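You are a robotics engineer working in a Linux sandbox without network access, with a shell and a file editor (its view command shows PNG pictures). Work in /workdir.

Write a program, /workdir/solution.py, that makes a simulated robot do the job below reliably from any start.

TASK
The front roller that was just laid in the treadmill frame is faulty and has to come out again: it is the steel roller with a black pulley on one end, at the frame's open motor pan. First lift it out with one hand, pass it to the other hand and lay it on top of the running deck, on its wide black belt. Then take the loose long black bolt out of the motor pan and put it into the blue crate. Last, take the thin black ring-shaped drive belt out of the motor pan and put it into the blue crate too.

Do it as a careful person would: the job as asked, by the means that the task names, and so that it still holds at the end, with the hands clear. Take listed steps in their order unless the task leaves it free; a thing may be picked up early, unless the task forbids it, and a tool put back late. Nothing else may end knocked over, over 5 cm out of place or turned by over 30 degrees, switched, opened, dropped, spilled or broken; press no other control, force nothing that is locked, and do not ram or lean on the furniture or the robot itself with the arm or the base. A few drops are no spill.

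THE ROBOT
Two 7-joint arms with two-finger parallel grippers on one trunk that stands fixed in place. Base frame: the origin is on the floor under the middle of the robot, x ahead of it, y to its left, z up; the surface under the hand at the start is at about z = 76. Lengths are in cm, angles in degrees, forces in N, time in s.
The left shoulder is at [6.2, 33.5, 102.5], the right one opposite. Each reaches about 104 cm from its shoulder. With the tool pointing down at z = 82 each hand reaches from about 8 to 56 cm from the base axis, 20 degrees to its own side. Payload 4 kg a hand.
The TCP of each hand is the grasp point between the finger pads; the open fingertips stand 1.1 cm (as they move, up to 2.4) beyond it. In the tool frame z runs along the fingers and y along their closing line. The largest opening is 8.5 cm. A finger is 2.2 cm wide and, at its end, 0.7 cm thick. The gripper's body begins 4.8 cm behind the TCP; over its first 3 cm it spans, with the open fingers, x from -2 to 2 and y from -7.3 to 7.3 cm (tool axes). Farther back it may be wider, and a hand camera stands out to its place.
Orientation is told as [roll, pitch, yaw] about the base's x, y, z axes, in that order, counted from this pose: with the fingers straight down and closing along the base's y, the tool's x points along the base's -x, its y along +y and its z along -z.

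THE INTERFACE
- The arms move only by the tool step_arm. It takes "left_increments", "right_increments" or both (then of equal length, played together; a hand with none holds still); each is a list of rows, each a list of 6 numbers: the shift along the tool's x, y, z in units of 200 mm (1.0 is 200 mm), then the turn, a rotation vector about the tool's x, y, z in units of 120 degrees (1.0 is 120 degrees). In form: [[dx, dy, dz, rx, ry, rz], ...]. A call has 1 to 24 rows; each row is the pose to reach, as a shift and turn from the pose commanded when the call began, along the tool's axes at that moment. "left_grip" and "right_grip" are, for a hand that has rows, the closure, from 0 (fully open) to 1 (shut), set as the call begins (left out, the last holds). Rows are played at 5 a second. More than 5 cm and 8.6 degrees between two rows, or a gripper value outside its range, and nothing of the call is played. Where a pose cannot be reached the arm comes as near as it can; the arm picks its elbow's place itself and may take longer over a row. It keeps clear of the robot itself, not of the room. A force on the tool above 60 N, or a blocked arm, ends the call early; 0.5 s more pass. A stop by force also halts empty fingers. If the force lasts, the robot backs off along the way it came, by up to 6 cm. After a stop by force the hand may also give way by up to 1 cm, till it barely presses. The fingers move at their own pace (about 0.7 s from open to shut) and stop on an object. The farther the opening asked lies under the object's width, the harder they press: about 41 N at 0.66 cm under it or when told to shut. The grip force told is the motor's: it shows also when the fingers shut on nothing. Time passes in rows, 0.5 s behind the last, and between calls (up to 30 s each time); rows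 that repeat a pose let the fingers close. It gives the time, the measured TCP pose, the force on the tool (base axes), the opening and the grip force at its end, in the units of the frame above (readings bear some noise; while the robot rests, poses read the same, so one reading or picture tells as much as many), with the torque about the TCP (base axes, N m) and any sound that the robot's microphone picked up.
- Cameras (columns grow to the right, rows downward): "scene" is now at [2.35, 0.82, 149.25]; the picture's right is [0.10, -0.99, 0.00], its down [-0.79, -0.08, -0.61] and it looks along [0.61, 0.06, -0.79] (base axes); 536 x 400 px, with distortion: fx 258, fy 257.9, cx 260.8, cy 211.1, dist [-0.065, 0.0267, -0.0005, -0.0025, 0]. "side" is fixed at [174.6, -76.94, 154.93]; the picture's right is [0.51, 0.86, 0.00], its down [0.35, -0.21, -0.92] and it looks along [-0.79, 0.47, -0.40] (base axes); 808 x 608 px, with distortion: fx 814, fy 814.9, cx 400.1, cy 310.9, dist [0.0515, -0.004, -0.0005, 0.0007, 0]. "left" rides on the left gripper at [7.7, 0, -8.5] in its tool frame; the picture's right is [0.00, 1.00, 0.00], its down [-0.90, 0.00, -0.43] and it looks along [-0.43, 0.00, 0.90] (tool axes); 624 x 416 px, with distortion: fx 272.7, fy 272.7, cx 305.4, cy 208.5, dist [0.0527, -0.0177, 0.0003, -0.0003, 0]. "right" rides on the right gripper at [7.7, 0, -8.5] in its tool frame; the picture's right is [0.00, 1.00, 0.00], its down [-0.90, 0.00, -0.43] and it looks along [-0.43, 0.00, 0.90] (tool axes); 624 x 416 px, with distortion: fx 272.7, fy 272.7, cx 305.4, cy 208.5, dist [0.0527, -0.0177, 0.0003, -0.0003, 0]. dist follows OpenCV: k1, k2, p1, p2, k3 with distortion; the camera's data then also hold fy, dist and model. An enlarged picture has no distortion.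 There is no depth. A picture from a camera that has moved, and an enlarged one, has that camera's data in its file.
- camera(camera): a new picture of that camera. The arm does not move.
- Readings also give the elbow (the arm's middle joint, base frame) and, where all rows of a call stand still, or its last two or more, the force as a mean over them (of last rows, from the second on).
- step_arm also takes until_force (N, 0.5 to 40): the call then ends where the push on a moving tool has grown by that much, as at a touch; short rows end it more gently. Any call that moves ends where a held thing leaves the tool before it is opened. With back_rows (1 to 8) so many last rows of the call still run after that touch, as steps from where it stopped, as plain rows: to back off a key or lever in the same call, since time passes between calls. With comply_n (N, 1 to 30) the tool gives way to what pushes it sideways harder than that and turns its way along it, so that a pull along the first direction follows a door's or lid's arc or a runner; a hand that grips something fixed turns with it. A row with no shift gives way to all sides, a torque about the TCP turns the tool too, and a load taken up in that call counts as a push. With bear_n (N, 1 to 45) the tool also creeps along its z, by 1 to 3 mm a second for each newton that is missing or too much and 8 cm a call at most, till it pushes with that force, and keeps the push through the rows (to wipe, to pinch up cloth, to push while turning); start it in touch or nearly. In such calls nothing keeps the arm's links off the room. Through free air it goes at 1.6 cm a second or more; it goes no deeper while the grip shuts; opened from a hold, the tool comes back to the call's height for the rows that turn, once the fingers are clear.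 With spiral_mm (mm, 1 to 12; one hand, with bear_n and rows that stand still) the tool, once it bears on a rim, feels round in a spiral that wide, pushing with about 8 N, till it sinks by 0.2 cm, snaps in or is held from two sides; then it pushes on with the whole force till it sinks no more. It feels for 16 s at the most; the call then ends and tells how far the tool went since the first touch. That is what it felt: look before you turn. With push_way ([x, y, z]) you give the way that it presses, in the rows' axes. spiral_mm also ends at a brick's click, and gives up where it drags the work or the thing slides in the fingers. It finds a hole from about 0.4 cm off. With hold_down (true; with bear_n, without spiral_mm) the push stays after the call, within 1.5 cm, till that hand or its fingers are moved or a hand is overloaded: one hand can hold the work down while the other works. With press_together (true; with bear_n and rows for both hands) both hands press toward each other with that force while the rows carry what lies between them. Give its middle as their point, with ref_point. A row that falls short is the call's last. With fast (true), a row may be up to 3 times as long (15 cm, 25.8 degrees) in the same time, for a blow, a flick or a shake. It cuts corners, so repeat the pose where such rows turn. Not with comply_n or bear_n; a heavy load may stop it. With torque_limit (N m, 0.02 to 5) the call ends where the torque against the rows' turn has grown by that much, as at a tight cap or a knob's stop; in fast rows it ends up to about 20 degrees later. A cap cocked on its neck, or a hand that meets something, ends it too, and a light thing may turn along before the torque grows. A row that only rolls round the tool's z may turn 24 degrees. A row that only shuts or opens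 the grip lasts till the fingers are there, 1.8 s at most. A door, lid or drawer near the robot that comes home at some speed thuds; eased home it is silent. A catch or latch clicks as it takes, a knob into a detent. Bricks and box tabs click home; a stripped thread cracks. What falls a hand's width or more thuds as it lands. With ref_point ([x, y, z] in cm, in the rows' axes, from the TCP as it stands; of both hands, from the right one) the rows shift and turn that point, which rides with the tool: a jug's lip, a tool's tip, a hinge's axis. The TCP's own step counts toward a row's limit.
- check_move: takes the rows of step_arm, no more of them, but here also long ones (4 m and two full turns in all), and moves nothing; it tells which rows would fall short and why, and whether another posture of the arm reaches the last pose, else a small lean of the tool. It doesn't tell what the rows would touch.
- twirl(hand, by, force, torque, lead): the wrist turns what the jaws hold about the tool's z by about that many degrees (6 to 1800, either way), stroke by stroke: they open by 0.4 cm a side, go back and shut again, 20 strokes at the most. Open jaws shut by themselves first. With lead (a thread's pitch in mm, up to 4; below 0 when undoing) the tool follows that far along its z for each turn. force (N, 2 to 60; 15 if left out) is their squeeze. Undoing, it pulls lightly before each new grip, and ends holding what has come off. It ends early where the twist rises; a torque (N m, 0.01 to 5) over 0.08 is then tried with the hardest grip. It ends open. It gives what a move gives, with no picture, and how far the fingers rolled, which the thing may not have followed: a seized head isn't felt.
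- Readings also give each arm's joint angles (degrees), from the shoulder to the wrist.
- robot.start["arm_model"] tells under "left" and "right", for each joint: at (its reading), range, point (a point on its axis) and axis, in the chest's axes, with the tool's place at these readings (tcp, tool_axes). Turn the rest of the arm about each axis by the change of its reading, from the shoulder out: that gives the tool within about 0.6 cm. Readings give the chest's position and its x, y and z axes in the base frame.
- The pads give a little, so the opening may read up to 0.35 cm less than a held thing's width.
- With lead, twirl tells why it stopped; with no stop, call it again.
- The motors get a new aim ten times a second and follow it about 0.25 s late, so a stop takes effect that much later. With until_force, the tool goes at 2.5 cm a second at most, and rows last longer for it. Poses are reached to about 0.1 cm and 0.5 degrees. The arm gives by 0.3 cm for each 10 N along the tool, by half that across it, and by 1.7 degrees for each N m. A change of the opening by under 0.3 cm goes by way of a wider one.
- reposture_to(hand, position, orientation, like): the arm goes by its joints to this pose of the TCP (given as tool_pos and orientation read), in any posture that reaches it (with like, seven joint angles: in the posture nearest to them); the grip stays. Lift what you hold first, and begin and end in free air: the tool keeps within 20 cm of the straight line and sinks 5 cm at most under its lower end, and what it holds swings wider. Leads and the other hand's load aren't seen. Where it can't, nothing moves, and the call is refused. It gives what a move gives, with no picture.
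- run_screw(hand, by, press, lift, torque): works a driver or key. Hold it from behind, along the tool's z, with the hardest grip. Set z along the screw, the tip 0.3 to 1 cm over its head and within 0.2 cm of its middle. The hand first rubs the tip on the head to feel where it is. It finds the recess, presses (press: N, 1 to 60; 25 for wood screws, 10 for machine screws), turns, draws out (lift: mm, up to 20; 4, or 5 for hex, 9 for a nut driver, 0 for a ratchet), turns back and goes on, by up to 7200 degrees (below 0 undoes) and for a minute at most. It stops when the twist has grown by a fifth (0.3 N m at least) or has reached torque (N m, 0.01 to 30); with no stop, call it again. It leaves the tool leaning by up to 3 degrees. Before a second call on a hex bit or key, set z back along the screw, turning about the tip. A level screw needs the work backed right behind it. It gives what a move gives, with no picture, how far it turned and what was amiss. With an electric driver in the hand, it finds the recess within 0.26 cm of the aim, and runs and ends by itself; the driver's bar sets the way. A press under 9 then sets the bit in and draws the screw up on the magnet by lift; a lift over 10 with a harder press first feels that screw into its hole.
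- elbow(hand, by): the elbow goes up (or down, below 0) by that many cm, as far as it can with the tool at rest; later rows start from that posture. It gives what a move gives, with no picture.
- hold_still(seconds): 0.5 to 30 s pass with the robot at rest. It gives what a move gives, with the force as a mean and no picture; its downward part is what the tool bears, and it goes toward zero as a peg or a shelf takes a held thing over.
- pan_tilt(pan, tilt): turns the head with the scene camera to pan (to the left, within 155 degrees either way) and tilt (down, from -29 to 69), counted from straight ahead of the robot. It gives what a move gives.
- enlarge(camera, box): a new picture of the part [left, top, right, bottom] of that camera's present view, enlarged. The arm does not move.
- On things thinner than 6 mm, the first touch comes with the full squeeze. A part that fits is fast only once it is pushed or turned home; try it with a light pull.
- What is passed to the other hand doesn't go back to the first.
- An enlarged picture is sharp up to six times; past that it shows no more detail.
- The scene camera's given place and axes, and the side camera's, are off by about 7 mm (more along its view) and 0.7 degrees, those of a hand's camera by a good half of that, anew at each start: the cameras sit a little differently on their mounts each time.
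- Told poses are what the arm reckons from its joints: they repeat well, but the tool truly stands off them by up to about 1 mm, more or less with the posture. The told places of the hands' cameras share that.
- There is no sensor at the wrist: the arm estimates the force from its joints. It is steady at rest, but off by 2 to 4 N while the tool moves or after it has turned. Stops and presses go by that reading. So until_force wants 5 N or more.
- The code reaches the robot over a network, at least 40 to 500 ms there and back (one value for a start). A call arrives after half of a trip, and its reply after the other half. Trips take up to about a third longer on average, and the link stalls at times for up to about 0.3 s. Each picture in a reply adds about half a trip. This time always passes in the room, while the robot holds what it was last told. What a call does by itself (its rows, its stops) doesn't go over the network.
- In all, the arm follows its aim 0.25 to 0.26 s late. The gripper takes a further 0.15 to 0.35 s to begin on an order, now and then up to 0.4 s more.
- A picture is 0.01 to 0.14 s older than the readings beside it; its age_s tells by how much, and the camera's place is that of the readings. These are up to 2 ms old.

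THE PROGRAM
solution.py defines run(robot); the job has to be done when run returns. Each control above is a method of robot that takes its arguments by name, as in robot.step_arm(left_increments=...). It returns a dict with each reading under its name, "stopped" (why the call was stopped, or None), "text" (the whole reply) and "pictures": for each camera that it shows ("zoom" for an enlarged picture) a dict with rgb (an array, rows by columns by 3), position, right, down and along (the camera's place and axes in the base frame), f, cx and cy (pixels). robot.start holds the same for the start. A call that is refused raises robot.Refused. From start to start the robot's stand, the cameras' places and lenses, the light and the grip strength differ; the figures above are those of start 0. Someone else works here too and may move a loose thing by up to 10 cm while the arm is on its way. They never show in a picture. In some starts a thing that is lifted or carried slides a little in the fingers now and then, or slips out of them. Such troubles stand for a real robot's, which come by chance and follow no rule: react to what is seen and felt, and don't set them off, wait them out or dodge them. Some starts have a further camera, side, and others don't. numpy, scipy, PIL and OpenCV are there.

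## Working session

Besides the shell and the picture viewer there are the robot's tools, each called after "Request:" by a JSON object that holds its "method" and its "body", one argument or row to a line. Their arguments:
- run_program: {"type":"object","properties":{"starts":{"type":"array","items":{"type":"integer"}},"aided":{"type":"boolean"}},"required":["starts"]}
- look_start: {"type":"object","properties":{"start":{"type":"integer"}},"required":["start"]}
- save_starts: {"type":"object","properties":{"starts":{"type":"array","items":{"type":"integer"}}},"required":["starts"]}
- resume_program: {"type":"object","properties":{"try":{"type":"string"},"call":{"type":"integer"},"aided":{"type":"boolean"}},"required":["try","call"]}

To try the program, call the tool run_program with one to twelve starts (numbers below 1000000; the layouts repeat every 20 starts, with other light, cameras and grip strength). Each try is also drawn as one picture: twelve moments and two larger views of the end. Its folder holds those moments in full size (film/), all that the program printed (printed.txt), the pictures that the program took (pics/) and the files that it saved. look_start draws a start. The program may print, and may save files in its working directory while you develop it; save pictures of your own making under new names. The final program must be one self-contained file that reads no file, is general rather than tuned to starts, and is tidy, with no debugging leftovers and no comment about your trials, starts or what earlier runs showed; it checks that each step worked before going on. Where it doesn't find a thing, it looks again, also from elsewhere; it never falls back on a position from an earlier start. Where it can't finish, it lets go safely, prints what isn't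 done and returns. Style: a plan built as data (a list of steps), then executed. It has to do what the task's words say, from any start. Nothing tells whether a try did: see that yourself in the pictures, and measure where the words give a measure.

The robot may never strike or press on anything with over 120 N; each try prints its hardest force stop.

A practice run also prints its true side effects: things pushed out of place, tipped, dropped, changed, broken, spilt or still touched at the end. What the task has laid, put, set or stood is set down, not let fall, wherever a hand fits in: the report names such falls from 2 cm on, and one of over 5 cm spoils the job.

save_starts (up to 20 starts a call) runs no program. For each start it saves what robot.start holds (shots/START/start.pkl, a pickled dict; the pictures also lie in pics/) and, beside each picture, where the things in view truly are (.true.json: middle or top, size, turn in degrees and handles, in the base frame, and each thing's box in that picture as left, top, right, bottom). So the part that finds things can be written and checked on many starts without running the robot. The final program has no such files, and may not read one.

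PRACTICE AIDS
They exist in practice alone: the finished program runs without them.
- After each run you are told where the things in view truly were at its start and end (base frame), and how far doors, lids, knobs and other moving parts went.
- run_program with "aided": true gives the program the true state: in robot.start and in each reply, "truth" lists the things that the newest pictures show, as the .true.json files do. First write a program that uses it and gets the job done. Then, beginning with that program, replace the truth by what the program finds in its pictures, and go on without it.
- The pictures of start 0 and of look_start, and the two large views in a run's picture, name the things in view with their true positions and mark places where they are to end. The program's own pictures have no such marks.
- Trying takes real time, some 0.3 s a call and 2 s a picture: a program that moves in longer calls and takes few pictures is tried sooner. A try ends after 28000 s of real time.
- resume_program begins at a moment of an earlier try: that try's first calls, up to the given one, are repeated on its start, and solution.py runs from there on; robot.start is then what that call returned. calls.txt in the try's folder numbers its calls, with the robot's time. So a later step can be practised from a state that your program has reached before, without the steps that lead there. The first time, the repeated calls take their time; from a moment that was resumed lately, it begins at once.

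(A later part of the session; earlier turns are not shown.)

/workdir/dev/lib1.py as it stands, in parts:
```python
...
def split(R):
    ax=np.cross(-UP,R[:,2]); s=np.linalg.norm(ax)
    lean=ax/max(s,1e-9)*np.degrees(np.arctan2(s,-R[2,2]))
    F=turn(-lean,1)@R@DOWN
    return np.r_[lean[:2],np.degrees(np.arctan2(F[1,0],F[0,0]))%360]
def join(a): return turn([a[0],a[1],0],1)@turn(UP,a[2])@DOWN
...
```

View /workdir/runs/013_start5/film.png

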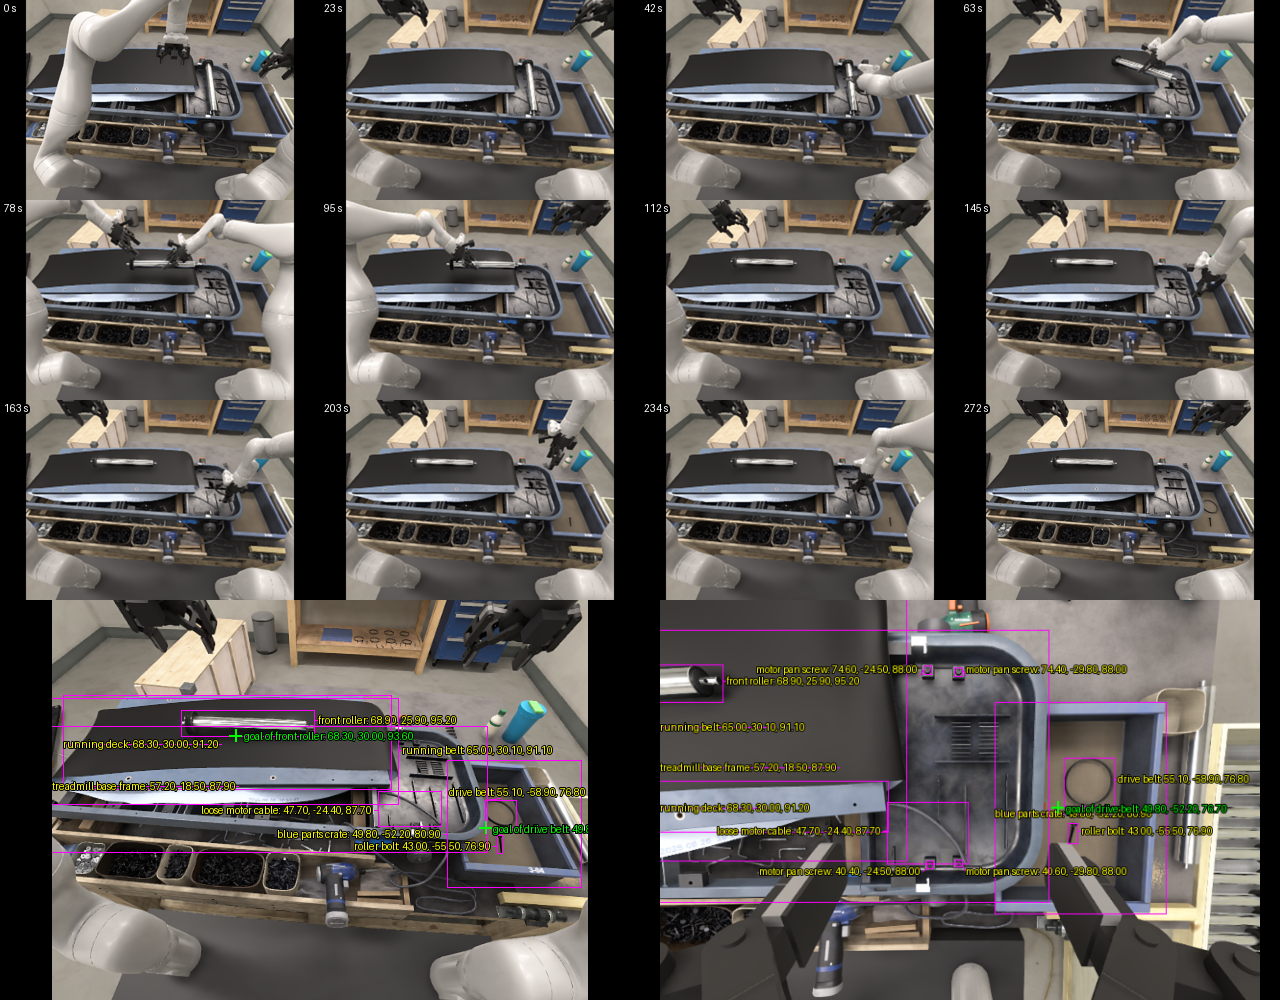

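Request:
{"method": "run_program", "body": {
  "starts": [8,9,12,14,15,0,1,2,3,16,17,19],
  "aided": true
}}

```text
start 8: the program ran to its end; ended at 264 s after 122 calls; force stops 0; side effects: none; picture: runs/014_start8/film.png
truly, at the start (base frame, cm): front roller middle [58.4, -27.7, 90.9], turned -92.0 degrees; running deck middle [68.3, 30.0, 91.2], turned -85.0 degrees; roller bolt middle [48.5, -35.0, 87.3], turned 0.0 degrees; blue parts crate middle [49.8, -52.2, 80.9], turned -90.0 degrees; drive belt middle [58.3, -36.0, 88.5], turned -90.0 degrees; red mains switch middle [50.9, -44.8, 88.7], turned to -12.0 degrees (shut -12.0, open 12.0); motor pan screw middle [40.6, -29.8, 88.0], turned -90.0 degrees; treadmill base frame middle [57.2, 18.5, 87.9], turned -90.0 degrees; motor pan screw middle [40.4, -24.5, 88.0], turned -90.0 degrees; loose motor cable middle [47.7, -24.3, 87.7]; near transport wheel middle [33.3, -25.5, 85.3], turned to 0.0 degrees (shut 0.0, open 360.0); treadmill plug middle [44.0, -2.1, 79.4], turned -145.0 degrees; black hex key middle [44.7, 5.0, 76.2], turned -112.0 degrees; blue cordless driver middle [23.9, -4.7, 83.0], turned -87.0 degrees; black hex key middle [48.3, 7.6, 76.2], turned -96.0 degrees; running belt middle [65.0, 30.1, 91.1], its own corners [[44.1, 78.4, 91.6], [56.1, -20.3, 89.2], [87.9, -17.9, 89.2], [76.0, 82.5, 91.8]], 100% lying open
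truly, at the end (base frame, cm): front roller middle [69.0, 26.2, 95.2], turned 5.0 degrees; running deck middle [68.3, 30.0, 91.2], turned -85.0 degrees; roller bolt middle [42.6, -55.3, 76.9], turned -87.0 degrees; blue parts crate middle [49.8, -52.2, 80.9], turned -90.0 degrees; drive belt middle [54.9, -58.8, 76.8], turned -35.0 degrees; running belt middle [65.0, 30.2, 91.1], its own corners [[44.1, 78.4, 91.6], [56.1, -20.3, 89.7], [87.9, -17.8, 89.7], [76.0, 82.5, 91.8]], 100% lying open; loose motor cable middle [47.7, -24.4, 87.7]; motor pan screw middle [40.6, -29.8, 88.0], turned -90.0 degrees; motor pan screw middle [40.4, -24.5, 88.0], turned -90.0 degrees; red mains switch middle [50.9, -44.8, 88.7], turned to -12.0 degrees (shut -12.0, open 12.0); treadmill base frame middle [57.2, 18.5, 87.9], turned -90.0 degrees; motor pan screw middle [74.4, -29.8, 88.0], turned -90.0 degrees; motor pan screw middle [74.6, -24.5, 88.0], turned -90.0 degrees
truly, parts that move: red mains switch turns from -12 (shut) to 12 (open) degrees: -12 at the start, -12 to -12 on the way, -12 at the end; near transport wheel turns from 0 (shut) to 360 (open) degrees: 0 at the start, 0 to 0 on the way, -0 at the end; far transport wheel turns from 0 (shut) to 360 (open) degrees: 0 at the start, 0 to 0 on the way, -0 at the end; green cordless driver bit turns from 0 (shut) to 360 (open) degrees: -0 at the start, -0 to -0 on the way, -0 at the end; green cordless driver direction switch slides from -4 (shut) to 4 (open) mm: 4 at the start, 4 to 4 on the way, 4 at the end; blue cordless driver bit turns from 0 (shut) to 360 (open) degrees: -0 at the start, -0 to -0 on the way, -0 at the end
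Done: the roller lies on the running belt; the bolt and the drive belt are in the crate.
t 263.9 pics 38 cpu 35

start 9: the program ran to its end; ended at 289 s after 120 calls; force stops 0; side effects: none; picture: runs/014_start9/film.png
truly, at the start (base frame, cm): front roller middle [63.4, -27.7, 90.9], turned -92.0 degrees; running deck middle [73.3, 30.0, 91.2], turned -85.0 degrees; roller bolt middle [53.5, -35.0, 87.3], turned 0.0 degrees; blue parts crate middle [54.8, -52.2, 80.9], turned -90.0 degrees; drive belt middle [63.3, -36.0, 88.5], turned -90.0 degrees; treadmill base frame middle [62.2, 18.5, 87.9], turned -90.0 degrees; treadmill plug middle [49.0, -2.1, 79.4], turned -145.0 degrees; motor pan screw middle [45.6, -29.8, 88.0], turned -90.0 degrees; black hex key middle [53.2, -1.1, 76.2], turned 28.0 degrees; black hex key middle [53.3, 7.6, 76.2], turned -96.0 degrees; black hex key middle [49.7, 5.0, 76.2], turned -112.0 degrees; red mains switch middle [55.9, -44.8, 88.7], turned to -12.0 degrees (shut -12.0, open 12.0); loose motor cable middle [52.7, -24.3, 87.7]; black hex key middle [54.3, 10.6, 76.2], turned 82.0 degrees; black hex key middle [50.2, 12.1, 76.2], turned 81.0 degrees; black hex key middle [44.2, 7.7, 76.2], turned 90.0 degrees
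truly, at the end (base frame, cm): front roller middle [68.8, 24.7, 95.2], turned 4.0 degrees; running deck middle [73.3, 30.0, 91.2], turned -85.0 degrees; roller bolt middle [47.9, -55.9, 76.9], turned -87.0 degrees; blue parts crate middle [54.8, -52.2, 80.9], turned -90.0 degrees; drive belt middle [58.8, -58.3, 76.8], turned -74.0 degrees; motor pan screw middle [45.6, -29.8, 88.0], turned -90.0 degrees; loose motor cable middle [52.7, -24.3, 87.7]; motor pan screw middle [45.4, -24.5, 88.0], turned -90.0 degrees; running belt middle [70.0, 30.2, 91.1], its own corners [[49.1, 78.4, 91.6], [61.1, -20.3, 89.6], [92.9, -17.8, 89.7], [81.0, 82.5, 91.8]], 100% lying open; red mains switch middle [55.9, -44.8, 88.7], turned to -12.0 degrees (shut -12.0, open 12.0); treadmill base frame middle [62.2, 18.5, 87.9], turned -90.0 degrees; near transport wheel middle [38.3, -25.5, 85.3], turned to -0.0 degrees (shut 0.0, open 360.0)
truly, parts that move: red mains switch turns from -12 (shut) to 12 (open) degrees: -12 at the start, -12 to -12 on the way, -12 at the end; near transport wheel turns from 0 (shut) to 360 (open) degrees: 0 at the start, 0 to 0 on the way, -0 at the end; far transport wheel turns from 0 (shut) to 360 (open) degrees: 0 at the start, 0 to 0 on the way, -0 at the end; green cordless driver bit turns from 0 (shut) to 360 (open) degrees: -0 at the start, -0 to -0 on the way, -0 at the end; blue cordless driver bit turns from 0 (shut) to 360 (open) degrees: -0 at the start, -0 to -0 on the way, -0 at the end
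Done: the roller lies on the running belt; the bolt and the drive belt are in the crate.
t 288.9 pics 38 cpu 33

start 12: the program ran to its end; ended at 260 s after 119 calls; force stops 0; side effects: none; picture: runs/014_start12/film.png
truly, at the start (base frame, cm): front roller middle [58.4, -27.7, 90.9], turned -92.0 degrees; running deck middle [68.3, 30.0, 91.2], turned -85.0 degrees; roller bolt middle [48.5, -35.0, 87.3], turned 0.0 degrees; blue parts crate middle [49.8, -52.2, 80.9], turned -90.0 degrees; drive belt middle [58.3, -36.0, 88.5], turned -90.0 degrees; motor pan screw middle [40.6, -29.8, 88.0], turned -90.0 degrees; motor pan screw middle [40.4, -24.5, 88.0], turned -90.0 degrees; red mains switch middle [50.9, -44.8, 88.7], turned to -12.0 degrees (shut -12.0, open 12.0); loose motor cable middle [47.7, -24.3, 87.7]; near transport wheel middle [33.3, -25.5, 85.3], turned to 0.0 degrees (shut 0.0, open 360.0); treadmill base frame middle [57.2, 18.5, 87.9], turned -90.0 degrees; mains cord middle [28.5, -27.3, 80.5]; treadmill plug middle [44.0, -2.1, 79.4], turned -145.0 degrees; blue cordless driver direction switch middle [26.0, -4.9, 82.6], slid to 0.4 (shut -0.4, open 0.4); blue cordless driver middle [23.9, -4.7, 83.0], turned -87.0 degrees; black hex key middle [44.7, 5.0, 76.2], turned -112.0 degrees
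truly, at the end (base frame, cm): front roller middle [69.6, 26.4, 95.3], turned 3.0 degrees; running deck middle [68.3, 30.0, 91.2], turned -85.0 degrees; roller bolt middle [41.1, -55.4, 76.9], turned -81.0 degrees; blue parts crate middle [49.8, -52.2, 80.9], turned -90.0 degrees; drive belt middle [52.2, -58.8, 76.8], turned -36.0 degrees; running belt middle [65.0, 30.2, 91.1], its own corners [[44.1, 78.4, 91.6], [56.1, -20.3, 89.8], [87.9, -17.8, 89.9], [76.0, 82.5, 91.8]], 100% lying open; loose motor cable middle [47.7, -24.3, 87.7]; motor pan screw middle [40.6, -29.8, 88.0], turned -90.0 degrees; motor pan screw middle [40.4, -24.5, 88.0], turned -90.0 degrees; red mains switch middle [50.9, -44.8, 88.7], turned to -12.0 degrees (shut -12.0, open 12.0); treadmill base frame middle [57.2, 18.5, 87.9], turned -90.0 degrees; motor pan screw middle [74.4, -29.8, 88.0], turned -90.0 degrees; motor pan screw middle [74.6, -24.5, 88.0], turned -90.0 degrees
truly, parts that move: red mains switch turns from -12 (shut) to 12 (open) degrees: -12 at the start, -12 to -12 on the way, -12 at the end; near transport wheel turns from 0 (shut) to 360 (open) degrees: 0 at the start, 0 to 0 on the way, -0 at the end; blue cordless driver direction switch slides from -4 (shut) to 4 (open) mm: 4 at the start, 4 to 4 on the way, 4 at the end; blue cordless driver bit turns from 0 (shut) to 360 (open) degrees: -0 at the start, -0 to -0 on the way, -0 at the end; far transport wheel turns from 0 (shut) to 360 (open) degrees: 0 at the start, 0 to 0 on the way, 0 at the end
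Done: the roller lies on the running belt; the bolt and the drive belt are in the crate.
t 260.1 pics 38 cpu 34

start 14: the program ran to its end; ended at 261 s after 120 calls; force stops 0; side effects: none; picture: runs/014_start14/film.png
truly, at the start (base frame, cm): front roller middle [58.4, -27.7, 90.9], turned -92.0 degrees; running deck middle [68.3, 30.0, 91.2], turned -85.0 degrees; roller bolt middle [48.5, -35.0, 87.3], turned 0.0 degrees; blue parts crate middle [49.8, -52.2, 80.9], turned -90.0 degrees; drive belt middle [58.3, -36.0, 88.5], turned -90.0 degrees; motor pan screw middle [40.6, -29.8, 88.0], turned -90.0 degrees; motor pan screw middle [40.4, -24.5, 88.0], turned -90.0 degrees; red mains switch middle [50.9, -44.8, 88.7], turned to -12.0 degrees (shut -12.0, open 12.0); blue cordless driver direction switch middle [26.0, -4.9, 82.6], slid to 0.4 (shut -0.4, open 0.4); blue cordless driver middle [23.9, -4.7, 83.0], turned -87.0 degrees; blue cordless driver trigger middle [24.5, -6.5, 82.8], slid to -0.0 (shut 0.0, open 0.7); loose motor cable middle [47.7, -24.3, 87.7]; blue cordless driver bit middle [29.4, -11.3, 80.8], turned to -0.0 degrees (shut 0.0, open 360.0); treadmill plug middle [44.0, -2.1, 79.4], turned -145.0 degrees; battery pack middle [16.8, -4.1, 85.8], turned -87.0 degrees; near transport wheel middle [33.3, -25.5, 85.3], turned to 0.0 degrees (shut 0.0, open 360.0)
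truly, at the end (base frame, cm): front roller middle [68.2, 26.4, 95.2], turned 2.0 degrees; running deck middle [68.3, 30.0, 91.2], turned -85.0 degrees; roller bolt middle [42.9, -55.7, 76.9], turned -90.0 degrees; blue parts crate middle [49.8, -52.2, 80.9], turned -90.0 degrees; drive belt middle [53.9, -59.1, 76.8], turned -36.0 degrees; running belt middle [65.0, 30.2, 91.1], its own corners [[44.1, 78.4, 91.6], [56.1, -20.3, 89.6], [87.9, -17.8, 89.7], [76.0, 82.5, 91.8]], 100% lying open; loose motor cable middle [47.7, -24.3, 87.7]; motor pan screw middle [40.6, -29.8, 88.0], turned -90.0 degrees; motor pan screw middle [40.4, -24.5, 88.0], turned -90.0 degrees; red mains switch middle [50.9, -44.8, 88.7], turned to -12.0 degrees (shut -12.0, open 12.0); treadmill base frame middle [57.2, 18.5, 87.9], turned -90.0 degrees; motor pan screw middle [74.4, -29.8, 88.0], turned -90.0 degrees; motor pan screw middle [74.6, -24.5, 88.0], turned -90.0 degrees
truly, parts that move: red mains switch turns from -12 (shut) to 12 (open) degrees: -12 at the start, -12 to -12 on the way, -12 at the end; blue cordless driver direction switch slides from -4 (shut) to 4 (open) mm: 4 at the start, 4 to 4 on the way, 4 at the end; blue cordless driver trigger slides from 0 (shut) to 7 (open) mm: -0 at the start, -0 to -0 on the way, -0 at the end; blue cordless driver bit turns from 0 (shut) to 360 (open) degrees: -0 at the start, -0 to -0 on the way, -0 at the end; near transport wheel turns from 0 (shut) to 360 (open) degrees: 0 at the start, 0 to 0 on the way, -0 at the end; far transport wheel turns from 0 (shut) to 360 (open) degrees: 0 at the start, 0 to 0 on the way, -0 at the end; green cordless driver bit turns from 0 (shut) to 360 (open) degrees: -0 at the start, -0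 to -0 on the way, -0 at the end; green cordless driver direction switch slides from -4 (shut) to 4 (open) mm: 4 at the start, 4 to 4 on the way, 4 at the end
Done: the roller lies on the running belt; the bolt and the drive belt are in the crate.
t 261.0 pics 38 cpu 35

start 15: the program ran to its end; ended at 290 s after 120 calls; force stops 0; side effects: none; picture: runs/014_start15/film.png
truly, at the start (base frame, cm): front roller middle [63.4, -27.7, 90.9], turned -92.0 degrees; running deck middle [73.3, 30.0, 91.2], turned -85.0 degrees; roller bolt middle [53.5, -35.1, 87.3], turned 0.0 degrees; blue parts crate middle [54.8, -52.2, 80.9], turned -90.0 degrees; drive belt middle [63.3, -36.0, 88.5], turned -90.0 degrees; motor pan screw middle [45.6, -29.8, 88.0], turned -90.0 degrees; motor pan screw middle [45.4, -24.5, 88.0], turned -90.0 degrees; red mains switch middle [55.9, -44.9, 88.7], turned to -12.0 degrees (shut -12.0, open 12.0); near transport wheel middle [38.3, -25.5, 85.3], turned to 0.0 degrees (shut 0.0, open 360.0); treadmill base frame middle [62.2, 18.5, 87.9], turned -90.0 degrees; loose motor cable middle [52.7, -24.4, 87.7]; blue cordless driver direction switch middle [31.0, -4.9, 82.6], slid to 0.4 (shut -0.4, open 0.4); blue cordless driver middle [28.9, -4.7, 83.0], turned -87.0 degrees; treadmill plug middle [49.0, -2.1, 79.4], turned -145.0 degrees; blue cordless driver trigger middle [29.5, -6.5, 82.8], slid to -0.0 (shut 0.0, open 0.7); mains cord middle [33.5, -27.3, 80.5]
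truly, at the end (base frame, cm): front roller middle [69.3, 24.6, 95.2], turned 3.0 degrees; running deck middle [73.3, 30.0, 91.2], turned -85.0 degrees; roller bolt middle [47.7, -55.6, 76.9], turned -86.0 degrees; blue parts crate middle [54.8, -52.2, 80.9], turned -90.0 degrees; drive belt middle [58.9, -58.1, 76.8], turned -75.0 degrees; motor pan screw middle [45.6, -29.8, 88.0], turned -90.0 degrees; loose motor cable middle [52.7, -24.4, 87.7]; motor pan screw middle [45.4, -24.5, 88.0], turned -90.0 degrees; running belt middle [70.0, 30.1, 91.1], its own corners [[49.1, 78.4, 91.6], [61.1, -20.3, 89.5], [92.9, -17.9, 89.4], [81.1, 82.5, 91.8]], 100% lying open; red mains switch middle [55.9, -44.9, 88.7], turned to -12.0 degrees (shut -12.0, open 12.0); treadmill base frame middle [62.2, 18.5, 87.9], turned -90.0 degrees; near transport wheel middle [38.3, -25.5, 85.3], turned to -0.0 degrees (shut 0.0, open 360.0)
truly, parts that move: red mains switch turns from -12 (shut) to 12 (open) degrees: -12 at the start, -12 to -12 on the way, -12 at the end; near transport wheel turns from 0 (shut) to 360 (open) degrees: 0 at the start, 0 to 0 on the way, -0 at the end; blue cordless driver direction switch slides from -4 (shut) to 4 (open) mm: 4 at the start, 4 to 4 on the way, 4 at the end; blue cordless driver trigger slides from 0 (shut) to 7 (open) mm: -0 at the start, -0 to -0 on the way, -0 at the end; far transport wheel turns from 0 (shut) to 360 (open) degrees: 0 at the start, 0 to 0 on the way, -0 at the end; green cordless driver bit turns from 0 (shut) to 360 (open) degrees: -0 at the start, -0 to -0 on the way, -0 at the end; blue cordless driver bit turns from 0 (shut) to 360 (open) degrees: -0 at the start, -0 to -0 on the way, -0 at the end; green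 cordless driver direction switch slides from -4 (shut) to 4 (open) mm: 4 at the start, 4 to 4 on the way, 4 at the end
Done: the roller lies on the running belt; the bolt and the drive belt are in the crate.
t 289.8 pics 38 cpu 35

start 0: the program ran to its end; ended at 281 s after 122 calls; force stops 0; side effects: none; picture: runs/014_start0/film.png
truly, at the start (base frame, cm): front roller middle [58.4, -22.7, 90.9], turned -92.0 degrees; running deck middle [68.3, 35.0, 91.2], turned -85.0 degrees; roller bolt middle [48.5, -30.1, 87.3], turned 0.0 degrees; blue parts crate middle [49.8, -47.2, 80.9], turned -90.0 degrees; drive belt middle [58.3, -31.0, 88.5], turned -90.0 degrees; red mains switch middle [50.9, -39.9, 88.7], turned to -12.0 degrees (shut -12.0, open 12.0); treadmill base frame middle [57.2, 23.5, 87.9], turned -90.0 degrees; motor pan screw middle [40.6, -24.8, 88.0], turned -90.0 degrees; loose motor cable middle [47.7, -19.4, 87.7]; treadmill plug middle [44.0, 2.9, 79.4], turned -145.0 degrees; motor pan screw middle [40.4, -19.5, 88.0], turned -90.0 degrees; black hex key middle [48.2, 3.8, 76.2], turned 28.0 degrees; black hex key middle [48.3, 12.6, 76.2], turned -96.0 degrees; black hex key middle [44.7, 9.9, 76.2], turned -112.0 degrees; black hex key middle [49.3, 15.6, 76.2], turned 82.0 degrees; running belt middle [65.0, 35.0, 91.1], its own corners [[44.1, 83.4, 91.6], [56.1, -15.3, 89.2], [87.9, -12.9, 89.2], [76.1, 87.5, 91.8]], 100% lying open
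truly, at the end (base frame, cm): front roller middle [69.2, 27.9, 95.2], turned 5.0 degrees; running deck middle [68.3, 35.0, 91.2], turned -85.0 degrees; roller bolt middle [42.5, -50.7, 76.9], turned -22.0 degrees; blue parts crate middle [49.8, -47.2, 80.9], turned -90.0 degrees; drive belt middle [55.6, -53.0, 76.8], turned -72.0 degrees; running belt middle [65.0, 35.2, 91.1], its own corners [[44.1, 83.4, 91.6], [56.1, -15.3, 89.6], [87.9, -12.8, 89.8], [76.1, 87.5, 91.8]], 100% lying open; red mains switch middle [50.9, -39.9, 88.7], turned to -12.0 degrees (shut -12.0, open 12.0); treadmill base frame middle [57.2, 23.5, 87.9], turned -90.0 degrees; loose motor cable middle [47.7, -19.4, 87.7]; motor pan screw middle [40.6, -24.8, 88.0], turned -90.0 degrees; motor pan screw middle [40.4, -19.5, 88.0], turned -90.0 degrees; motor pan screw middle [74.4, -24.8, 88.0], turned -90.0 degrees; motor pan screw middle [74.6, -19.5, 88.0], turned -90.0 degrees
truly, parts that move: red mains switch turns from -12 (shut) to 12 (open) degrees: -12 at the start, -12 to -12 on the way, -12 at the end; near transport wheel turns from 0 (shut) to 360 (open) degrees: 0 at the start, 0 to 0 on the way, 0 at the end; far transport wheel turns from 0 (shut) to 360 (open) degrees: 0 at the start, 0 to 0 on the way, 0 at the end; green cordless driver bit turns from 0 (shut) to 360 (open) degrees: -0 at the start, -0 to -0 on the way, -0 at the end; green cordless driver direction switch slides from -4 (shut) to 4 (open) mm: 4 at the start, 4 to 4 on the way, 4 at the end; blue cordless driver bit turns from 0 (shut) to 360 (open) degrees: -0 at the start, -0 to -0 on the way, -0 at the end
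Done: the roller lies on the running belt; the bolt and the drive belt are in the crate.
t 281.1 pics 38 cpu 34

start 1: the program ran to its end; ended at 264 s after 124 calls; force stops 0; side effects: none; picture: runs/014_start1/film.png
truly, at the start (base frame, cm): front roller middle [63.4, -27.7, 90.9], turned -92.0 degrees; running deck middle [73.3, 30.0, 91.2], turned -85.0 degrees; roller bolt middle [53.5, -35.1, 87.3], turned 0.0 degrees; blue parts crate middle [54.8, -52.2, 80.9], turned -90.0 degrees; drive belt middle [63.3, -36.0, 88.5], turned -90.0 degrees; treadmill base frame middle [62.2, 18.5, 87.9], turned -90.0 degrees; treadmill plug middle [49.0, -2.1, 79.4], turned -145.0 degrees; black hex key middle [53.2, -1.2, 76.2], turned 28.0 degrees; black hex key middle [53.3, 7.6, 76.2], turned -96.0 degrees; black hex key middle [49.7, 4.9, 76.2], turned -112.0 degrees; loose motor cable middle [52.7, -24.4, 87.7]; black hex key middle [54.3, 10.6, 76.2], turned 82.0 degrees; motor pan screw middle [45.6, -29.8, 88.0], turned -90.0 degrees; motor pan screw middle [45.4, -24.5, 88.0], turned -90.0 degrees; black hex key middle [50.2, 12.1, 76.2], turned 81.0 degrees; black hex key middle [44.2, 7.7, 76.2], turned 90.0 degrees
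truly, at the end (base frame, cm): front roller middle [68.6, 25.9, 95.2], turned 3.0 degrees; running deck middle [73.3, 30.0, 91.2], turned -85.0 degrees; roller bolt middle [48.1, -55.4, 76.9], turned -91.0 degrees; blue parts crate middle [54.8, -52.2, 80.9], turned -90.0 degrees; drive belt middle [58.8, -57.7, 76.8], turned -72.0 degrees; motor pan screw middle [45.6, -29.8, 88.0], turned -90.0 degrees; loose motor cable middle [52.7, -24.4, 87.7]; motor pan screw middle [45.4, -24.5, 88.0], turned -90.0 degrees; running belt middle [70.0, 30.2, 91.1], its own corners [[49.1, 78.4, 91.6], [61.1, -20.3, 89.6], [92.9, -17.8, 89.7], [81.1, 82.5, 91.8]], 100% lying open; treadmill base frame middle [62.2, 18.5, 87.9], turned -90.0 degrees; near transport wheel middle [38.3, -25.5, 85.3], turned to -0.0 degrees (shut 0.0, open 360.0)
truly, parts that move: near transport wheel turns from 0 (shut) to 360 (open) degrees: 0 at the start, 0 to 0 on the way, -0 at the end; blue cordless driver bit turns from 0 (shut) to 360 (open) degrees: -0 at the start, -0 to -0 on the way, -0 at the end; far transport wheel turns from 0 (shut) to 360 (open) degrees: 0 at the start, 0 to 0 on the way, -0 at the end; red mains switch turns from -12 (shut) to 12 (open) degrees: -12 at the start, -12 to -12 on the way, -12 at the end; green cordless driver bit turns from 0 (shut) to 360 (open) degrees: -0 at the start, -0 to -0 on the way, -0 at the end; green cordless driver direction switch slides from -4 (shut) to 4 (open) mm: 4 at the start, 4 to 4 on the way, 4 at the end
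Could not find the running belt: the running belt is not to be seen
Done: the roller lies on the running belt; the bolt and the drive belt are in the crate.
t 263.6 pics 39 cpu 37

start 2: the program ran to its end; ended at 291 s after 120 calls; force stops 0; side effects: none; picture: runs/014_start2/film.png
truly, at the start (base frame, cm): front roller middle [58.4, -27.7, 90.9], turned -92.0 degrees; running deck middle [68.3, 30.0, 91.2], turned -85.0 degrees; roller bolt middle [48.5, -35.1, 87.3], turned 0.0 degrees; blue parts crate middle [49.8, -52.2, 80.9], turned -90.0 degrees; drive belt middle [58.3, -36.0, 88.5], turned -90.0 degrees; treadmill base frame middle [57.2, 18.5, 87.9], turned -90.0 degrees; treadmill plug middle [44.0, -2.1, 79.4], turned -145.0 degrees; black hex key middle [48.2, -1.2, 76.2], turned 28.0 degrees; motor pan screw middle [40.6, -29.8, 88.0], turned -90.0 degrees; black hex key middle [48.3, 7.6, 76.2], turned -96.0 degrees; loose motor cable middle [47.7, -24.4, 87.7]; black hex key middle [49.3, 10.6, 76.2], turned 82.0 degrees; black hex key middle [44.7, 4.9, 76.2], turned -112.0 degrees; red mains switch middle [50.9, -44.9, 88.7], turned to -12.0 degrees (shut -12.0, open 12.0); black hex key middle [45.2, 12.1, 76.2], turned 81.0 degrees; running belt middle [65.0, 30.0, 91.1], its own corners [[44.1, 78.4, 91.6], [56.1, -20.3, 89.2], [87.9, -17.9, 89.2], [76.1, 82.5, 91.8]], 100% lying open
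truly, at the end (base frame, cm): front roller middle [69.0, 25.8, 95.3], turned 3.0 degrees; running deck middle [68.3, 30.0, 91.2], turned -85.0 degrees; roller bolt middle [42.8, -55.6, 76.9], turned -90.0 degrees; blue parts crate middle [49.8, -52.2, 80.9], turned -90.0 degrees; drive belt middle [55.0, -58.9, 76.8], turned -27.0 degrees; running belt middle [65.0, 30.1, 91.1], its own corners [[44.1, 78.4, 91.6], [56.1, -20.3, 89.5], [87.9, -17.9, 89.4], [76.1, 82.5, 91.8]], 100% lying open; loose motor cable middle [47.7, -24.4, 87.7]; motor pan screw middle [40.6, -29.8, 88.0], turned -90.0 degrees; motor pan screw middle [40.4, -24.5, 88.0], turned -90.0 degrees; red mains switch middle [50.9, -44.9, 88.7], turned to -12.0 degrees (shut -12.0, open 12.0); treadmill base frame middle [57.2, 18.5, 87.9], turned -90.0 degrees; motor pan screw middle [74.4, -29.8, 88.0], turned -90.0 degrees; motor pan screw middle [74.6, -24.5, 88.0], turned -90.0 degrees
truly, parts that move: red mains switch turns from -12 (shut) to 12 (open) degrees: -12 at the start, -12 to -12 on the way, -12 at the end; near transport wheel turns from 0 (shut) to 360 (open) degrees: 0 at the start, 0 to 0 on the way, 0 at the end; far transport wheel turns from 0 (shut) to 360 (open) degrees: 0 at the start, 0 to 0 on the way, 0 at the end; green cordless driver bit turns from 0 (shut) to 360 (open) degrees: -0 at the start, -0 to -0 on the way, -0 at the end; blue cordless driver bit turns from 0 (shut) to 360 (open) degrees: -0 at the start, -0 to -0 on the way, -0 at the end; green cordless driver direction switch slides from -4 (shut) to 4 (open) mm: 4 at the start, 4 to 4 on the way, 4 at the end
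Done: the roller lies on the running belt; the bolt and the drive belt are in the crate.
t 291.1 pics 38 cpu 34

start 3: the program ran to its end; ended at 260 s after 121 calls; force stops 0; side effects: none; picture: runs/014_start3/film.png
truly, at the start (base frame, cm): front roller middle [58.4, -22.7, 90.9], turned -92.0 degrees; running deck middle [68.3, 35.0, 91.2], turned -85.0 degrees; roller bolt middle [48.5, -30.1, 87.3], turned 0.0 degrees; blue parts crate middle [49.8, -47.2, 80.9], turned -90.0 degrees; drive belt middle [58.3, -31.0, 88.5], turned -90.0 degrees; treadmill base frame middle [57.2, 23.5, 87.9], turned -90.0 degrees; motor pan screw middle [40.6, -24.8, 88.0], turned -90.0 degrees; motor pan screw middle [40.4, -19.5, 88.0], turned -90.0 degrees; near transport wheel middle [33.3, -20.5, 85.3], turned to 0.0 degrees (shut 0.0, open 360.0); loose motor cable middle [47.7, -19.4, 87.7]; treadmill plug middle [44.0, 2.9, 79.4], turned -145.0 degrees; black hex key middle [48.2, 3.8, 76.2], turned 28.0 degrees; black hex key middle [48.3, 12.6, 76.2], turned -96.0 degrees; black hex key middle [44.7, 9.9, 76.2], turned -112.0 degrees; black hex key middle [49.3, 15.6, 76.2], turned 82.0 degrees; mains cord middle [28.5, -22.3, 80.5]
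truly, at the end (base frame, cm): front roller middle [69.1, 28.4, 95.2], turned 4.0 degrees; running deck middle [68.3, 35.0, 91.2], turned -85.0 degrees; roller bolt middle [42.7, -50.4, 76.9], turned -88.0 degrees; blue parts crate middle [49.8, -47.2, 80.9], turned -90.0 degrees; drive belt middle [54.1, -53.5, 76.8], turned -72.0 degrees; running belt middle [65.0, 35.1, 91.1], its own corners [[44.1, 83.4, 91.6], [56.1, -15.3, 89.5], [87.9, -12.9, 89.4], [76.1, 87.5, 91.8]], 100% lying open; treadmill base frame middle [57.2, 23.5, 87.9], turned -90.0 degrees; loose motor cable middle [47.7, -19.4, 87.7]; motor pan screw middle [40.6, -24.8, 88.0], turned -90.0 degrees; motor pan screw middle [40.4, -19.5, 88.0], turned -90.0 degrees; motor pan screw middle [74.4, -24.8, 88.0], turned -90.0 degrees; motor pan screw middle [74.6, -19.5, 88.0], turned -90.0 degrees
truly, parts that move: near transport wheel turns from 0 (shut) to 360 (open) degrees: 0 at the start, 0 to 0 on the way, -0 at the end; blue cordless driver bit turns from 0 (shut) to 360 (open) degrees: -0 at the start, -0 to -0 on the way, -0 at the end; far transport wheel turns from 0 (shut) to 360 (open) degrees: 0 at the start, 0 to 0 on the way, -0 at the end; red mains switch turns from -12 (shut) to 12 (open) degrees: -12 at the start, -12 to -12 on the way, -12 at the end; green cordless driver bit turns from 0 (shut) to 360 (open) degrees: -0 at the start, -0 to -0 on the way, -0 at the end; green cordless driver direction switch slides from -4 (shut) to 4 (open) mm: 4 at the start, 4 to 4 on the way, 4 at the end
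Done: the roller lies on the running belt; the bolt and the drive belt are in the crate.
t 259.9 pics 38 cpu 34

start 16: the program ran to its end; ended at 339 s after 142 calls; force stops 0; side effects: none; picture: runs/014_start16/film.png
truly, at the start (base frame, cm): front roller middle [58.4, -27.7, 90.9], turned -92.0 degrees; running deck middle [68.3, 30.0, 91.2], turned -85.0 degrees; roller bolt middle [48.5, -35.1, 87.3], turned 0.0 degrees; blue parts crate middle [49.8, -52.2, 80.9], turned -90.0 degrees; drive belt middle [58.3, -36.0, 88.5], turned -90.0 degrees; motor pan screw middle [40.6, -29.8, 88.0], turned -90.0 degrees; motor pan screw middle [40.4, -24.5, 88.0], turned -90.0 degrees; blue cordless driver direction switch middle [26.0, -4.9, 82.6], slid to 0.4 (shut -0.4, open 0.4); blue cordless driver middle [23.9, -4.7, 83.0], turned -87.0 degrees; blue cordless driver trigger middle [24.5, -6.5, 82.8], slid to -0.0 (shut 0.0, open 0.7); blue cordless driver bit middle [29.4, -11.3, 80.8], turned to -0.0 degrees (shut 0.0, open 360.0); near transport wheel middle [33.3, -25.5, 85.3], turned to 0.0 degrees (shut 0.0, open 360.0); treadmill plug middle [44.0, -2.1, 79.4], turned -145.0 degrees; battery pack middle [16.8, -4.1, 85.8], turned -87.0 degrees; loose motor cable middle [47.7, -24.4, 87.7]; treadmill base frame middle [57.2, 18.5, 87.9], turned -90.0 degrees
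truly, at the end (base frame, cm): front roller middle [68.7, 26.2, 95.2], turned 2.0 degrees; running deck middle [68.3, 30.0, 91.2], turned -85.0 degrees; roller bolt middle [42.9, -55.5, 76.9], turned -92.0 degrees; blue parts crate middle [49.8, -52.2, 80.9], turned -90.0 degrees; drive belt middle [54.1, -58.2, 76.8], turned -81.0 degrees; running belt middle [65.0, 30.1, 91.1], its own corners [[44.1, 78.4, 91.6], [56.1, -20.3, 89.5], [87.9, -17.9, 89.4], [76.1, 82.5, 91.8]], 100% lying open; loose motor cable middle [47.7, -24.4, 87.7]; motor pan screw middle [40.6, -29.8, 88.0], turned -90.0 degrees; motor pan screw middle [40.4, -24.5, 88.0], turned -90.0 degrees; red mains switch middle [50.9, -44.9, 88.7], turned to -12.0 degrees (shut -12.0, open 12.0); treadmill base frame middle [57.2, 18.5, 87.9], turned -90.0 degrees; motor pan screw middle [74.4, -29.8, 88.0], turned -90.0 degrees; motor pan screw middle [74.6, -24.5, 88.0], turned -90.0 degrees
truly, parts that move: blue cordless driver direction switch slides from -4 (shut) to 4 (open) mm: 4 at the start, 4 to 4 on the way, 4 at the end; blue cordless driver trigger slides from 0 (shut) to 7 (open) mm: -0 at the start, -0 to -0 on the way, -0 at the end; blue cordless driver bit turns from 0 (shut) to 360 (open) degrees: -0 at the start, -0 to -0 on the way, -0 at the end; near transport wheel turns from 0 (shut) to 360 (open) degrees: 0 at the start, 0 to 0 on the way, 0 at the end; red mains switch turns from -12 (shut) to 12 (open) degrees: -12 at the start, -12 to -12 on the way, -12 at the end; far transport wheel turns from 0 (shut) to 360 (open) degrees: 0 at the start, 0 to 0 on the way, 0 at the end; green cordless driver bit turns from 0 (shut) to 360 (open) degrees: -0 at the start, -0 to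 -0 on the way, -0 at the end; green cordless driver direction switch slides from -4 (shut) to 4 (open) mm: 4 at the start, 4 to 4 on the way, 4 at the end
Could not take the drive belt out of the motor pan: the drive belt does not come up with the fingers
Done: the roller lies on the running belt; the bolt and the drive belt are in the crate.
t 338.5 pics 45 cpu 46

start 17: the program ran to its end; ended at 253 s after 120 calls; force stops 0; side effects: none; picture: runs/014_start17/film.png
truly, at the start (base frame, cm): front roller middle [63.4, -27.7, 90.9], turned -92.0 degrees; running deck middle [73.3, 30.0, 91.2], turned -85.0 degrees; roller bolt middle [53.5, -35.1, 87.3], turned 0.0 degrees; blue parts crate middle [54.8, -52.2, 80.9], turned -90.0 degrees; drive belt middle [63.3, -36.0, 88.5], turned -90.0 degrees; treadmill base frame middle [62.2, 18.5, 87.9], turned -90.0 degrees; red mains switch middle [55.9, -44.9, 88.7], turned to -12.0 degrees (shut -12.0, open 12.0); motor pan screw middle [45.6, -29.8, 88.0], turned -90.0 degrees; treadmill plug middle [49.0, -2.1, 79.4], turned -145.0 degrees; black hex key middle [53.3, 7.6, 76.2], turned -96.0 degrees; black hex key middle [49.7, 4.9, 76.2], turned -112.0 degrees; black hex key middle [53.2, -1.2, 76.2], turned 28.0 degrees; black hex key middle [54.3, 10.6, 76.2], turned 82.0 degrees; motor pan screw middle [45.4, -24.5, 88.0], turned -90.0 degrees; black hex key middle [50.2, 12.1, 76.2], turned 81.0 degrees; black hex key middle [44.2, 7.7, 76.2], turned 90.0 degrees
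truly, at the end (base frame, cm): front roller middle [68.6, 26.1, 95.2], turned 3.0 degrees; running deck middle [73.3, 30.0, 91.2], turned -85.0 degrees; roller bolt middle [48.2, -55.4, 76.9], turned -88.0 degrees; blue parts crate middle [54.8, -52.2, 80.9], turned -90.0 degrees; drive belt middle [61.1, -58.3, 76.8], turned -72.0 degrees; motor pan screw middle [45.6, -29.8, 88.0], turned -90.0 degrees; loose motor cable middle [52.7, -24.4, 87.7]; motor pan screw middle [45.4, -24.5, 88.0], turned -90.0 degrees; running belt middle [70.0, 30.1, 91.1], its own corners [[49.1, 78.4, 91.6], [61.1, -20.3, 89.6], [92.9, -17.8, 89.6], [81.1, 82.5, 91.8]], 100% lying open; red mains switch middle [55.9, -44.9, 88.7], turned to -12.0 degrees (shut -12.0, open 12.0); treadmill base frame middle [62.2, 18.5, 87.9], turned -90.0 degrees; near transport wheel middle [38.3, -25.5, 85.3], turned to -0.0 degrees (shut 0.0, open 360.0)
truly, parts that move: red mains switch turns from -12 (shut) to 12 (open) degrees: -12 at the start, -12 to -12 on the way, -12 at the end; near transport wheel turns from 0 (shut) to 360 (open) degrees: 0 at the start, 0 to 0 on the way, -0 at the end; far transport wheel turns from 0 (shut) to 360 (open) degrees: 0 at the start, 0 to 0 on the way, -0 at the end; green cordless driver bit turns from 0 (shut) to 360 (open) degrees: -0 at the start, -0 to -0 on the way, -0 at the end; blue cordless driver bit turns from 0 (shut) to 360 (open) degrees: -0 at the start, -0 to -0 on the way, -0 at the end
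Done: the roller lies on the running belt; the bolt and the drive belt are in the crate.
t 253.0 pics 38 cpu 33

start 19: the program ran to its end; ended at 277 s after 122 calls; force stops 0; side effects: none; picture: runs/014_start19/film.png
truly, at the start (base frame, cm): front roller middle [58.4, -27.7, 90.9], turned -92.0 degrees; running deck middle [68.3, 30.0, 91.2], turned -85.0 degrees; roller bolt middle [48.5, -35.0, 87.3], turned 0.0 degrees; blue parts crate middle [49.8, -52.2, 80.9], turned -90.0 degrees; drive belt middle [58.3, -36.0, 88.5], turned -90.0 degrees; red mains switch middle [50.9, -44.8, 88.7], turned to -12.0 degrees (shut -12.0, open 12.0); motor pan screw middle [40.6, -29.8, 88.0], turned -90.0 degrees; motor pan screw middle [40.4, -24.5, 88.0], turned -90.0 degrees; loose motor cable middle [47.7, -24.3, 87.7]; treadmill base frame middle [57.2, 18.5, 87.9], turned -90.0 degrees; near transport wheel middle [33.3, -25.5, 85.3], turned to 0.0 degrees (shut 0.0, open 360.0); mains cord middle [28.5, -27.3, 80.5]; treadmill plug middle [44.0, -2.1, 79.4], turned -145.0 degrees; motor pan screw middle [74.4, -29.8, 88.0], turned -90.0 degrees; blue cordless driver middle [23.9, -4.7, 83.0], turned -87.0 degrees; black hex key middle [44.7, 5.0, 76.2], turned -112.0 degrees
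truly, at the end (base frame, cm): front roller middle [69.2, 25.7, 95.2], turned 3.0 degrees; running deck middle [68.3, 30.0, 91.2], turned -85.0 degrees; roller bolt middle [43.0, -56.0, 76.9], turned -89.0 degrees; blue parts crate middle [49.8, -52.2, 80.9], turned -90.0 degrees; drive belt middle [54.1, -59.3, 76.8], turned -33.0 degrees; running belt middle [65.0, 30.1, 91.1], its own corners [[44.1, 78.4, 91.6], [56.1, -20.3, 89.3], [87.9, -17.8, 89.3], [76.0, 82.5, 91.8]], 100% lying open; loose motor cable middle [47.7, -24.3, 87.7]; motor pan screw middle [40.6, -29.8, 88.0], turned -90.0 degrees; motor pan screw middle [40.4, -24.5, 88.0], turned -90.0 degrees; red mains switch middle [50.9, -44.8, 88.7], turned to -12.0 degrees (shut -12.0, open 12.0); treadmill base frame middle [57.2, 18.5, 87.9], turned -90.0 degrees; motor pan screw middle [74.4, -29.8, 88.0], turned -90.0 degrees; motor pan screw middle [74.6, -24.5, 88.0], turned -90.0 degrees
truly, parts that move: red mains switch turns from -12 (shut) to 12 (open) degrees: -12 at the start, -12 to -12 on the way, -12 at the end; near transport wheel turns from 0 (shut) to 360 (open) degrees: 0 at the start, 0 to 0 on the way, -0 at the end; far transport wheel turns from 0 (shut) to 360 (open) degrees: 0 at the start, 0 to 0 on the way, -0 at the end; green cordless driver bit turns from 0 (shut) to 360 (open) degrees: -0 at the start, -0 to -0 on the way, -0 at the end; green cordless driver direction switch slides from -4 (shut) to 4 (open) mm: 4 at the start, 4 to 4 on the way, 4 at the end; blue cordless driver bit turns from 0 (shut) to 360 (open) degrees: -0 at the start, -0 to -0 on the way, -0 at the end
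Done: the roller lies on the running belt; the bolt and the drive belt are in the crate.
t 276.6 pics 38 cpu 32
```

```bash
cd /workdir; cat > dev/sm.py <<'EOF'
import sys,re
# one line per run: best final fits per step
for d in sys.argv[1:]:
    L=open(d+'/log.txt').read().split('\n'); step=''; out=[]; cur={}
    def flush():
        if cur: out.append(step+':'+','.join(f'{v:.2f}'[1:] for k,v in cur.items()))
    for l in L:
        if l.startswith('STEP'):
            flush(); cur={}; w=l.split(); step=w[1][:2]+w[3][:2]
        m=re.match(r'\s+fit (\S+) (\S+) (\d) .* (\S+)$',l)
        if m and (m[1],m[2]) not in (('rim','0.6'),('rim','0.5'),('roller','0.5'),('ring','0.25')) and (m[1],m[2],m[3]) not in (('bolt','0.2','3'),('bolt','0.2','2')):
            k=(m[1],m[2],m[3]); cur[k]=max(cur.get(k,-1),float(m[4]))
        if l.startswith('!! Could'): cur['!']=0
    flush(); print(d.split('/')[-1],' '.join(out))
EOF
python3 dev/sm.py runs/014*; grep -A5 "STEP find the running" runs/014_start1/log.txt | cut -c1-150; grep -h "fit ine" runs/014*/log.txt
```

```text
014_start0 fimo:.73 firu:.71 liro:.61,.39 paro:.57 sero:.76 ficr:.60 tabo:.83,.50 sebo:.21 sebo:.97 ficr:.60 tadr:.57,.43 sedr:.31 sedr:.63
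014_start1 fimo:.67 firu:.29,.00 firu:.76 liro:.62,.34 paro:.55 sero:.72 ficr:.59 tabo:.84,.52 sebo:.23 sebo:.96 ficr:.60 tadr:.60,.48 sedr:.35 sedr:.62
014_start12 fimo:.70 firu:.64 liro:.59,.40 paro:.52 sero:.74 ficr:.57 tabo:.79,.45 sebo:.31 sebo:.96 ficr:.57 tadr:.58,.46 sedr:.33 sedr:.64
014_start14 fimo:.70 firu:.64 liro:.60,.38 paro:.59 sero:.75 ficr:.59 tabo:.81,.51 sebo:.25 sebo:.96 ficr:.59 tadr:.58,.46 sedr:.31 sedr:.63
014_start15 fimo:.63 firu:.64 liro:.61,.40 paro:.57 sero:.76 ficr:.58 tabo:.76,.35 sebo:.18 sebo:.97 ficr:.58 tadr:.55,.42 sedr:.34 sedr:.62
014_start16 fimo:.70 firu:.63 liro:.62,.38 paro:.56 sero:.76 ficr:.59 tabo:.81,.45 sebo:.23 sebo:.97 ficr:.59 tadr:.57,.44,.00 tadr:.57,.43 sedr:.33 sedr:.61
014_start17 fimo:.69 firu:.77 liro:.64,.39 paro:.54 sero:.68 ficr:.57 tabo:.82,.44 sebo:.22 sebo:.96 ficr:.56 tadr:.58,.43 sedr:.35 sedr:.65
014_start19 fimo:.68 firu:.65 liro:.60,.39 paro:.57 sero:.78 ficr:.59 tabo:.83,.61 sebo:.20 sebo:.96 ficr:.58 tadr:.54,.46 sedr:.36 sedr:.58
014_start2 fimo:.68 firu:.64 liro:.57,.38 paro:.57 sero:.77 ficr:.57 tabo:.77,.46 sebo:.19 sebo:.95 ficr:.57 tadr:.56,.46 sedr:.35 sedr:.61
014_start3 fimo:.73 firu:.69 liro:.60,.38 paro:.51 sero:.72 ficr:.57 tabo:.78,.43 sebo:.20 sebo:.97 ficr:.57 tadr:.57,.44 sedr:.33 sedr:.64
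014_start8 fimo:.71 firu:.78 liro:.63,.43 paro:.54 sero:.77 ficr:.59 tabo:.80,.48 sebo:.25 sebo:.97 ficr:.59 tadr:.56,.44 sedr:.28 sedr:.63
014_start9 fimo:.65 firu:.80 liro:.63,.39 paro:.63 sero:.80 ficr:.59 tabo:.79,.42 sebo:.21 sebo:.97 ficr:.58 tadr:.55,.41 sedr:.33 sedr:.62
STEP find the running belt 1.9
  #11 23.9 l [60.44, 31.63, 125.05] [7.2, 22.5, -177.6] F [3.0, -1.0, 2.8] T [-0.41, 0.54, -0.36] gap 8.53 0.0 q [1, 18, 6, 51, -10, 88, 2]
  #12 pic 5 {'camera': 'left'} (416, 624, 3)
    fit ine 2.2 1 [74.36 26.01 92.46] [ 0.   0.  98.6] d [-0.    2.58  0.  ] 0.29
!! Could not find the running belt: the running belt is not to be seen
  #14 26.5 l [60.44, 31.67, 125.01] [7.2, 22.6, -177.5] F [3.4, -0.3, 2.2] T [-0.51, 0.55, -0.43] gap 8.53 0.1 q [1, 17, 6, 51, -10, 87, 2]
--
STEP find the running belt 2.0
  #16 28.3 l [57.65, 30.38, 124.63] [4.8, 27.6, -178.6] F [3.0, -1.9, 3.3] T [-0.11, 0.79, -0.22] gap 8.53 0.1 q [5, 9, 6, 66, -5, 77, 0]
  #17 pic 6 {'camera': 'left'} (416, 624, 3)
    fit ine 2.2 1 [75.21 26.77 92.46] [ 0.   0.  92.6] d [-0.   -0.58  0.  ] 0.76
STEP lift the roller out with the right hand 2.1
  #18 33.4 r [57.05, -30.38, 116.9] [11.4, 4.3, -88.1] F [-0.3, 1.0, -1.5] T [0.18, -0.42, 0.1] gap 8.53 0.1 q [-2, 19, -4, 61, -2, 87, 89]
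    fit ine 2.2 1 [69.38 31.39 92.6 ] [ 0.  0. 95.] d [0.   0.82 0.  ] 0.71
    fit ine 2.2 1 [74.36 26.01 92.46] [ 0.   0.  98.6] d [-0.    2.58  0.  ] 0.29
    fit ine 2.2 1 [75.21 26.77 92.46] [ 0.   0.  92.6] d [-0.   -0.58  0.  ] 0.76
    fit ine 2.2 1 [69.51 26.6  92.49] [ 0.   0.  93.4] d [0.   0.89 0.  ] 0.64
    fit ine 2.2 1 [69.69 26.54 92.6 ] [ 0.   0.  93.3] d [0.   0.03 0.  ] 0.64
    fit ine 2.2 1 [74.71 26.18 92.4 ] [ 0.   0.  93.7] d [0.   0.47 0.  ] 0.64
    fit ine 2.2 1 [69.87 26.33 92.53] [ 0.   0.  92.7] d [0.   0.78 0.  ] 0.63
    fit ine 2.2 1 [74.93 26.64 92.49] [ 0.  0. 93.] d [-0.    0.17  0.  ] 0.77
    fit ine 2.2 1 [69.29 25.96 92.63] [ 0.   0.  93.8] d [-0.    0.59  0.  ] 0.65
    fit ine 2.2 1 [69.88 26.27 92.59] [ 0.   0.  93.5] d [0.   0.44 0.  ] 0.64
    fit ine 2.2 1 [69.13 31.74 92.56] [ 0.   0.  93.9] d [0.  0.7 0. ] 0.69
    fit ine 2.2 1 [69.36 26.73 92.53] [ 0.   0.  94.6] d [-0.    0.66  0.  ] 0.78
    fit ine 2.2 1 [74.24 25.97 92.57] [ 0.   0.  94.9] d [-0.    0.77  0.  ] 0.8
```

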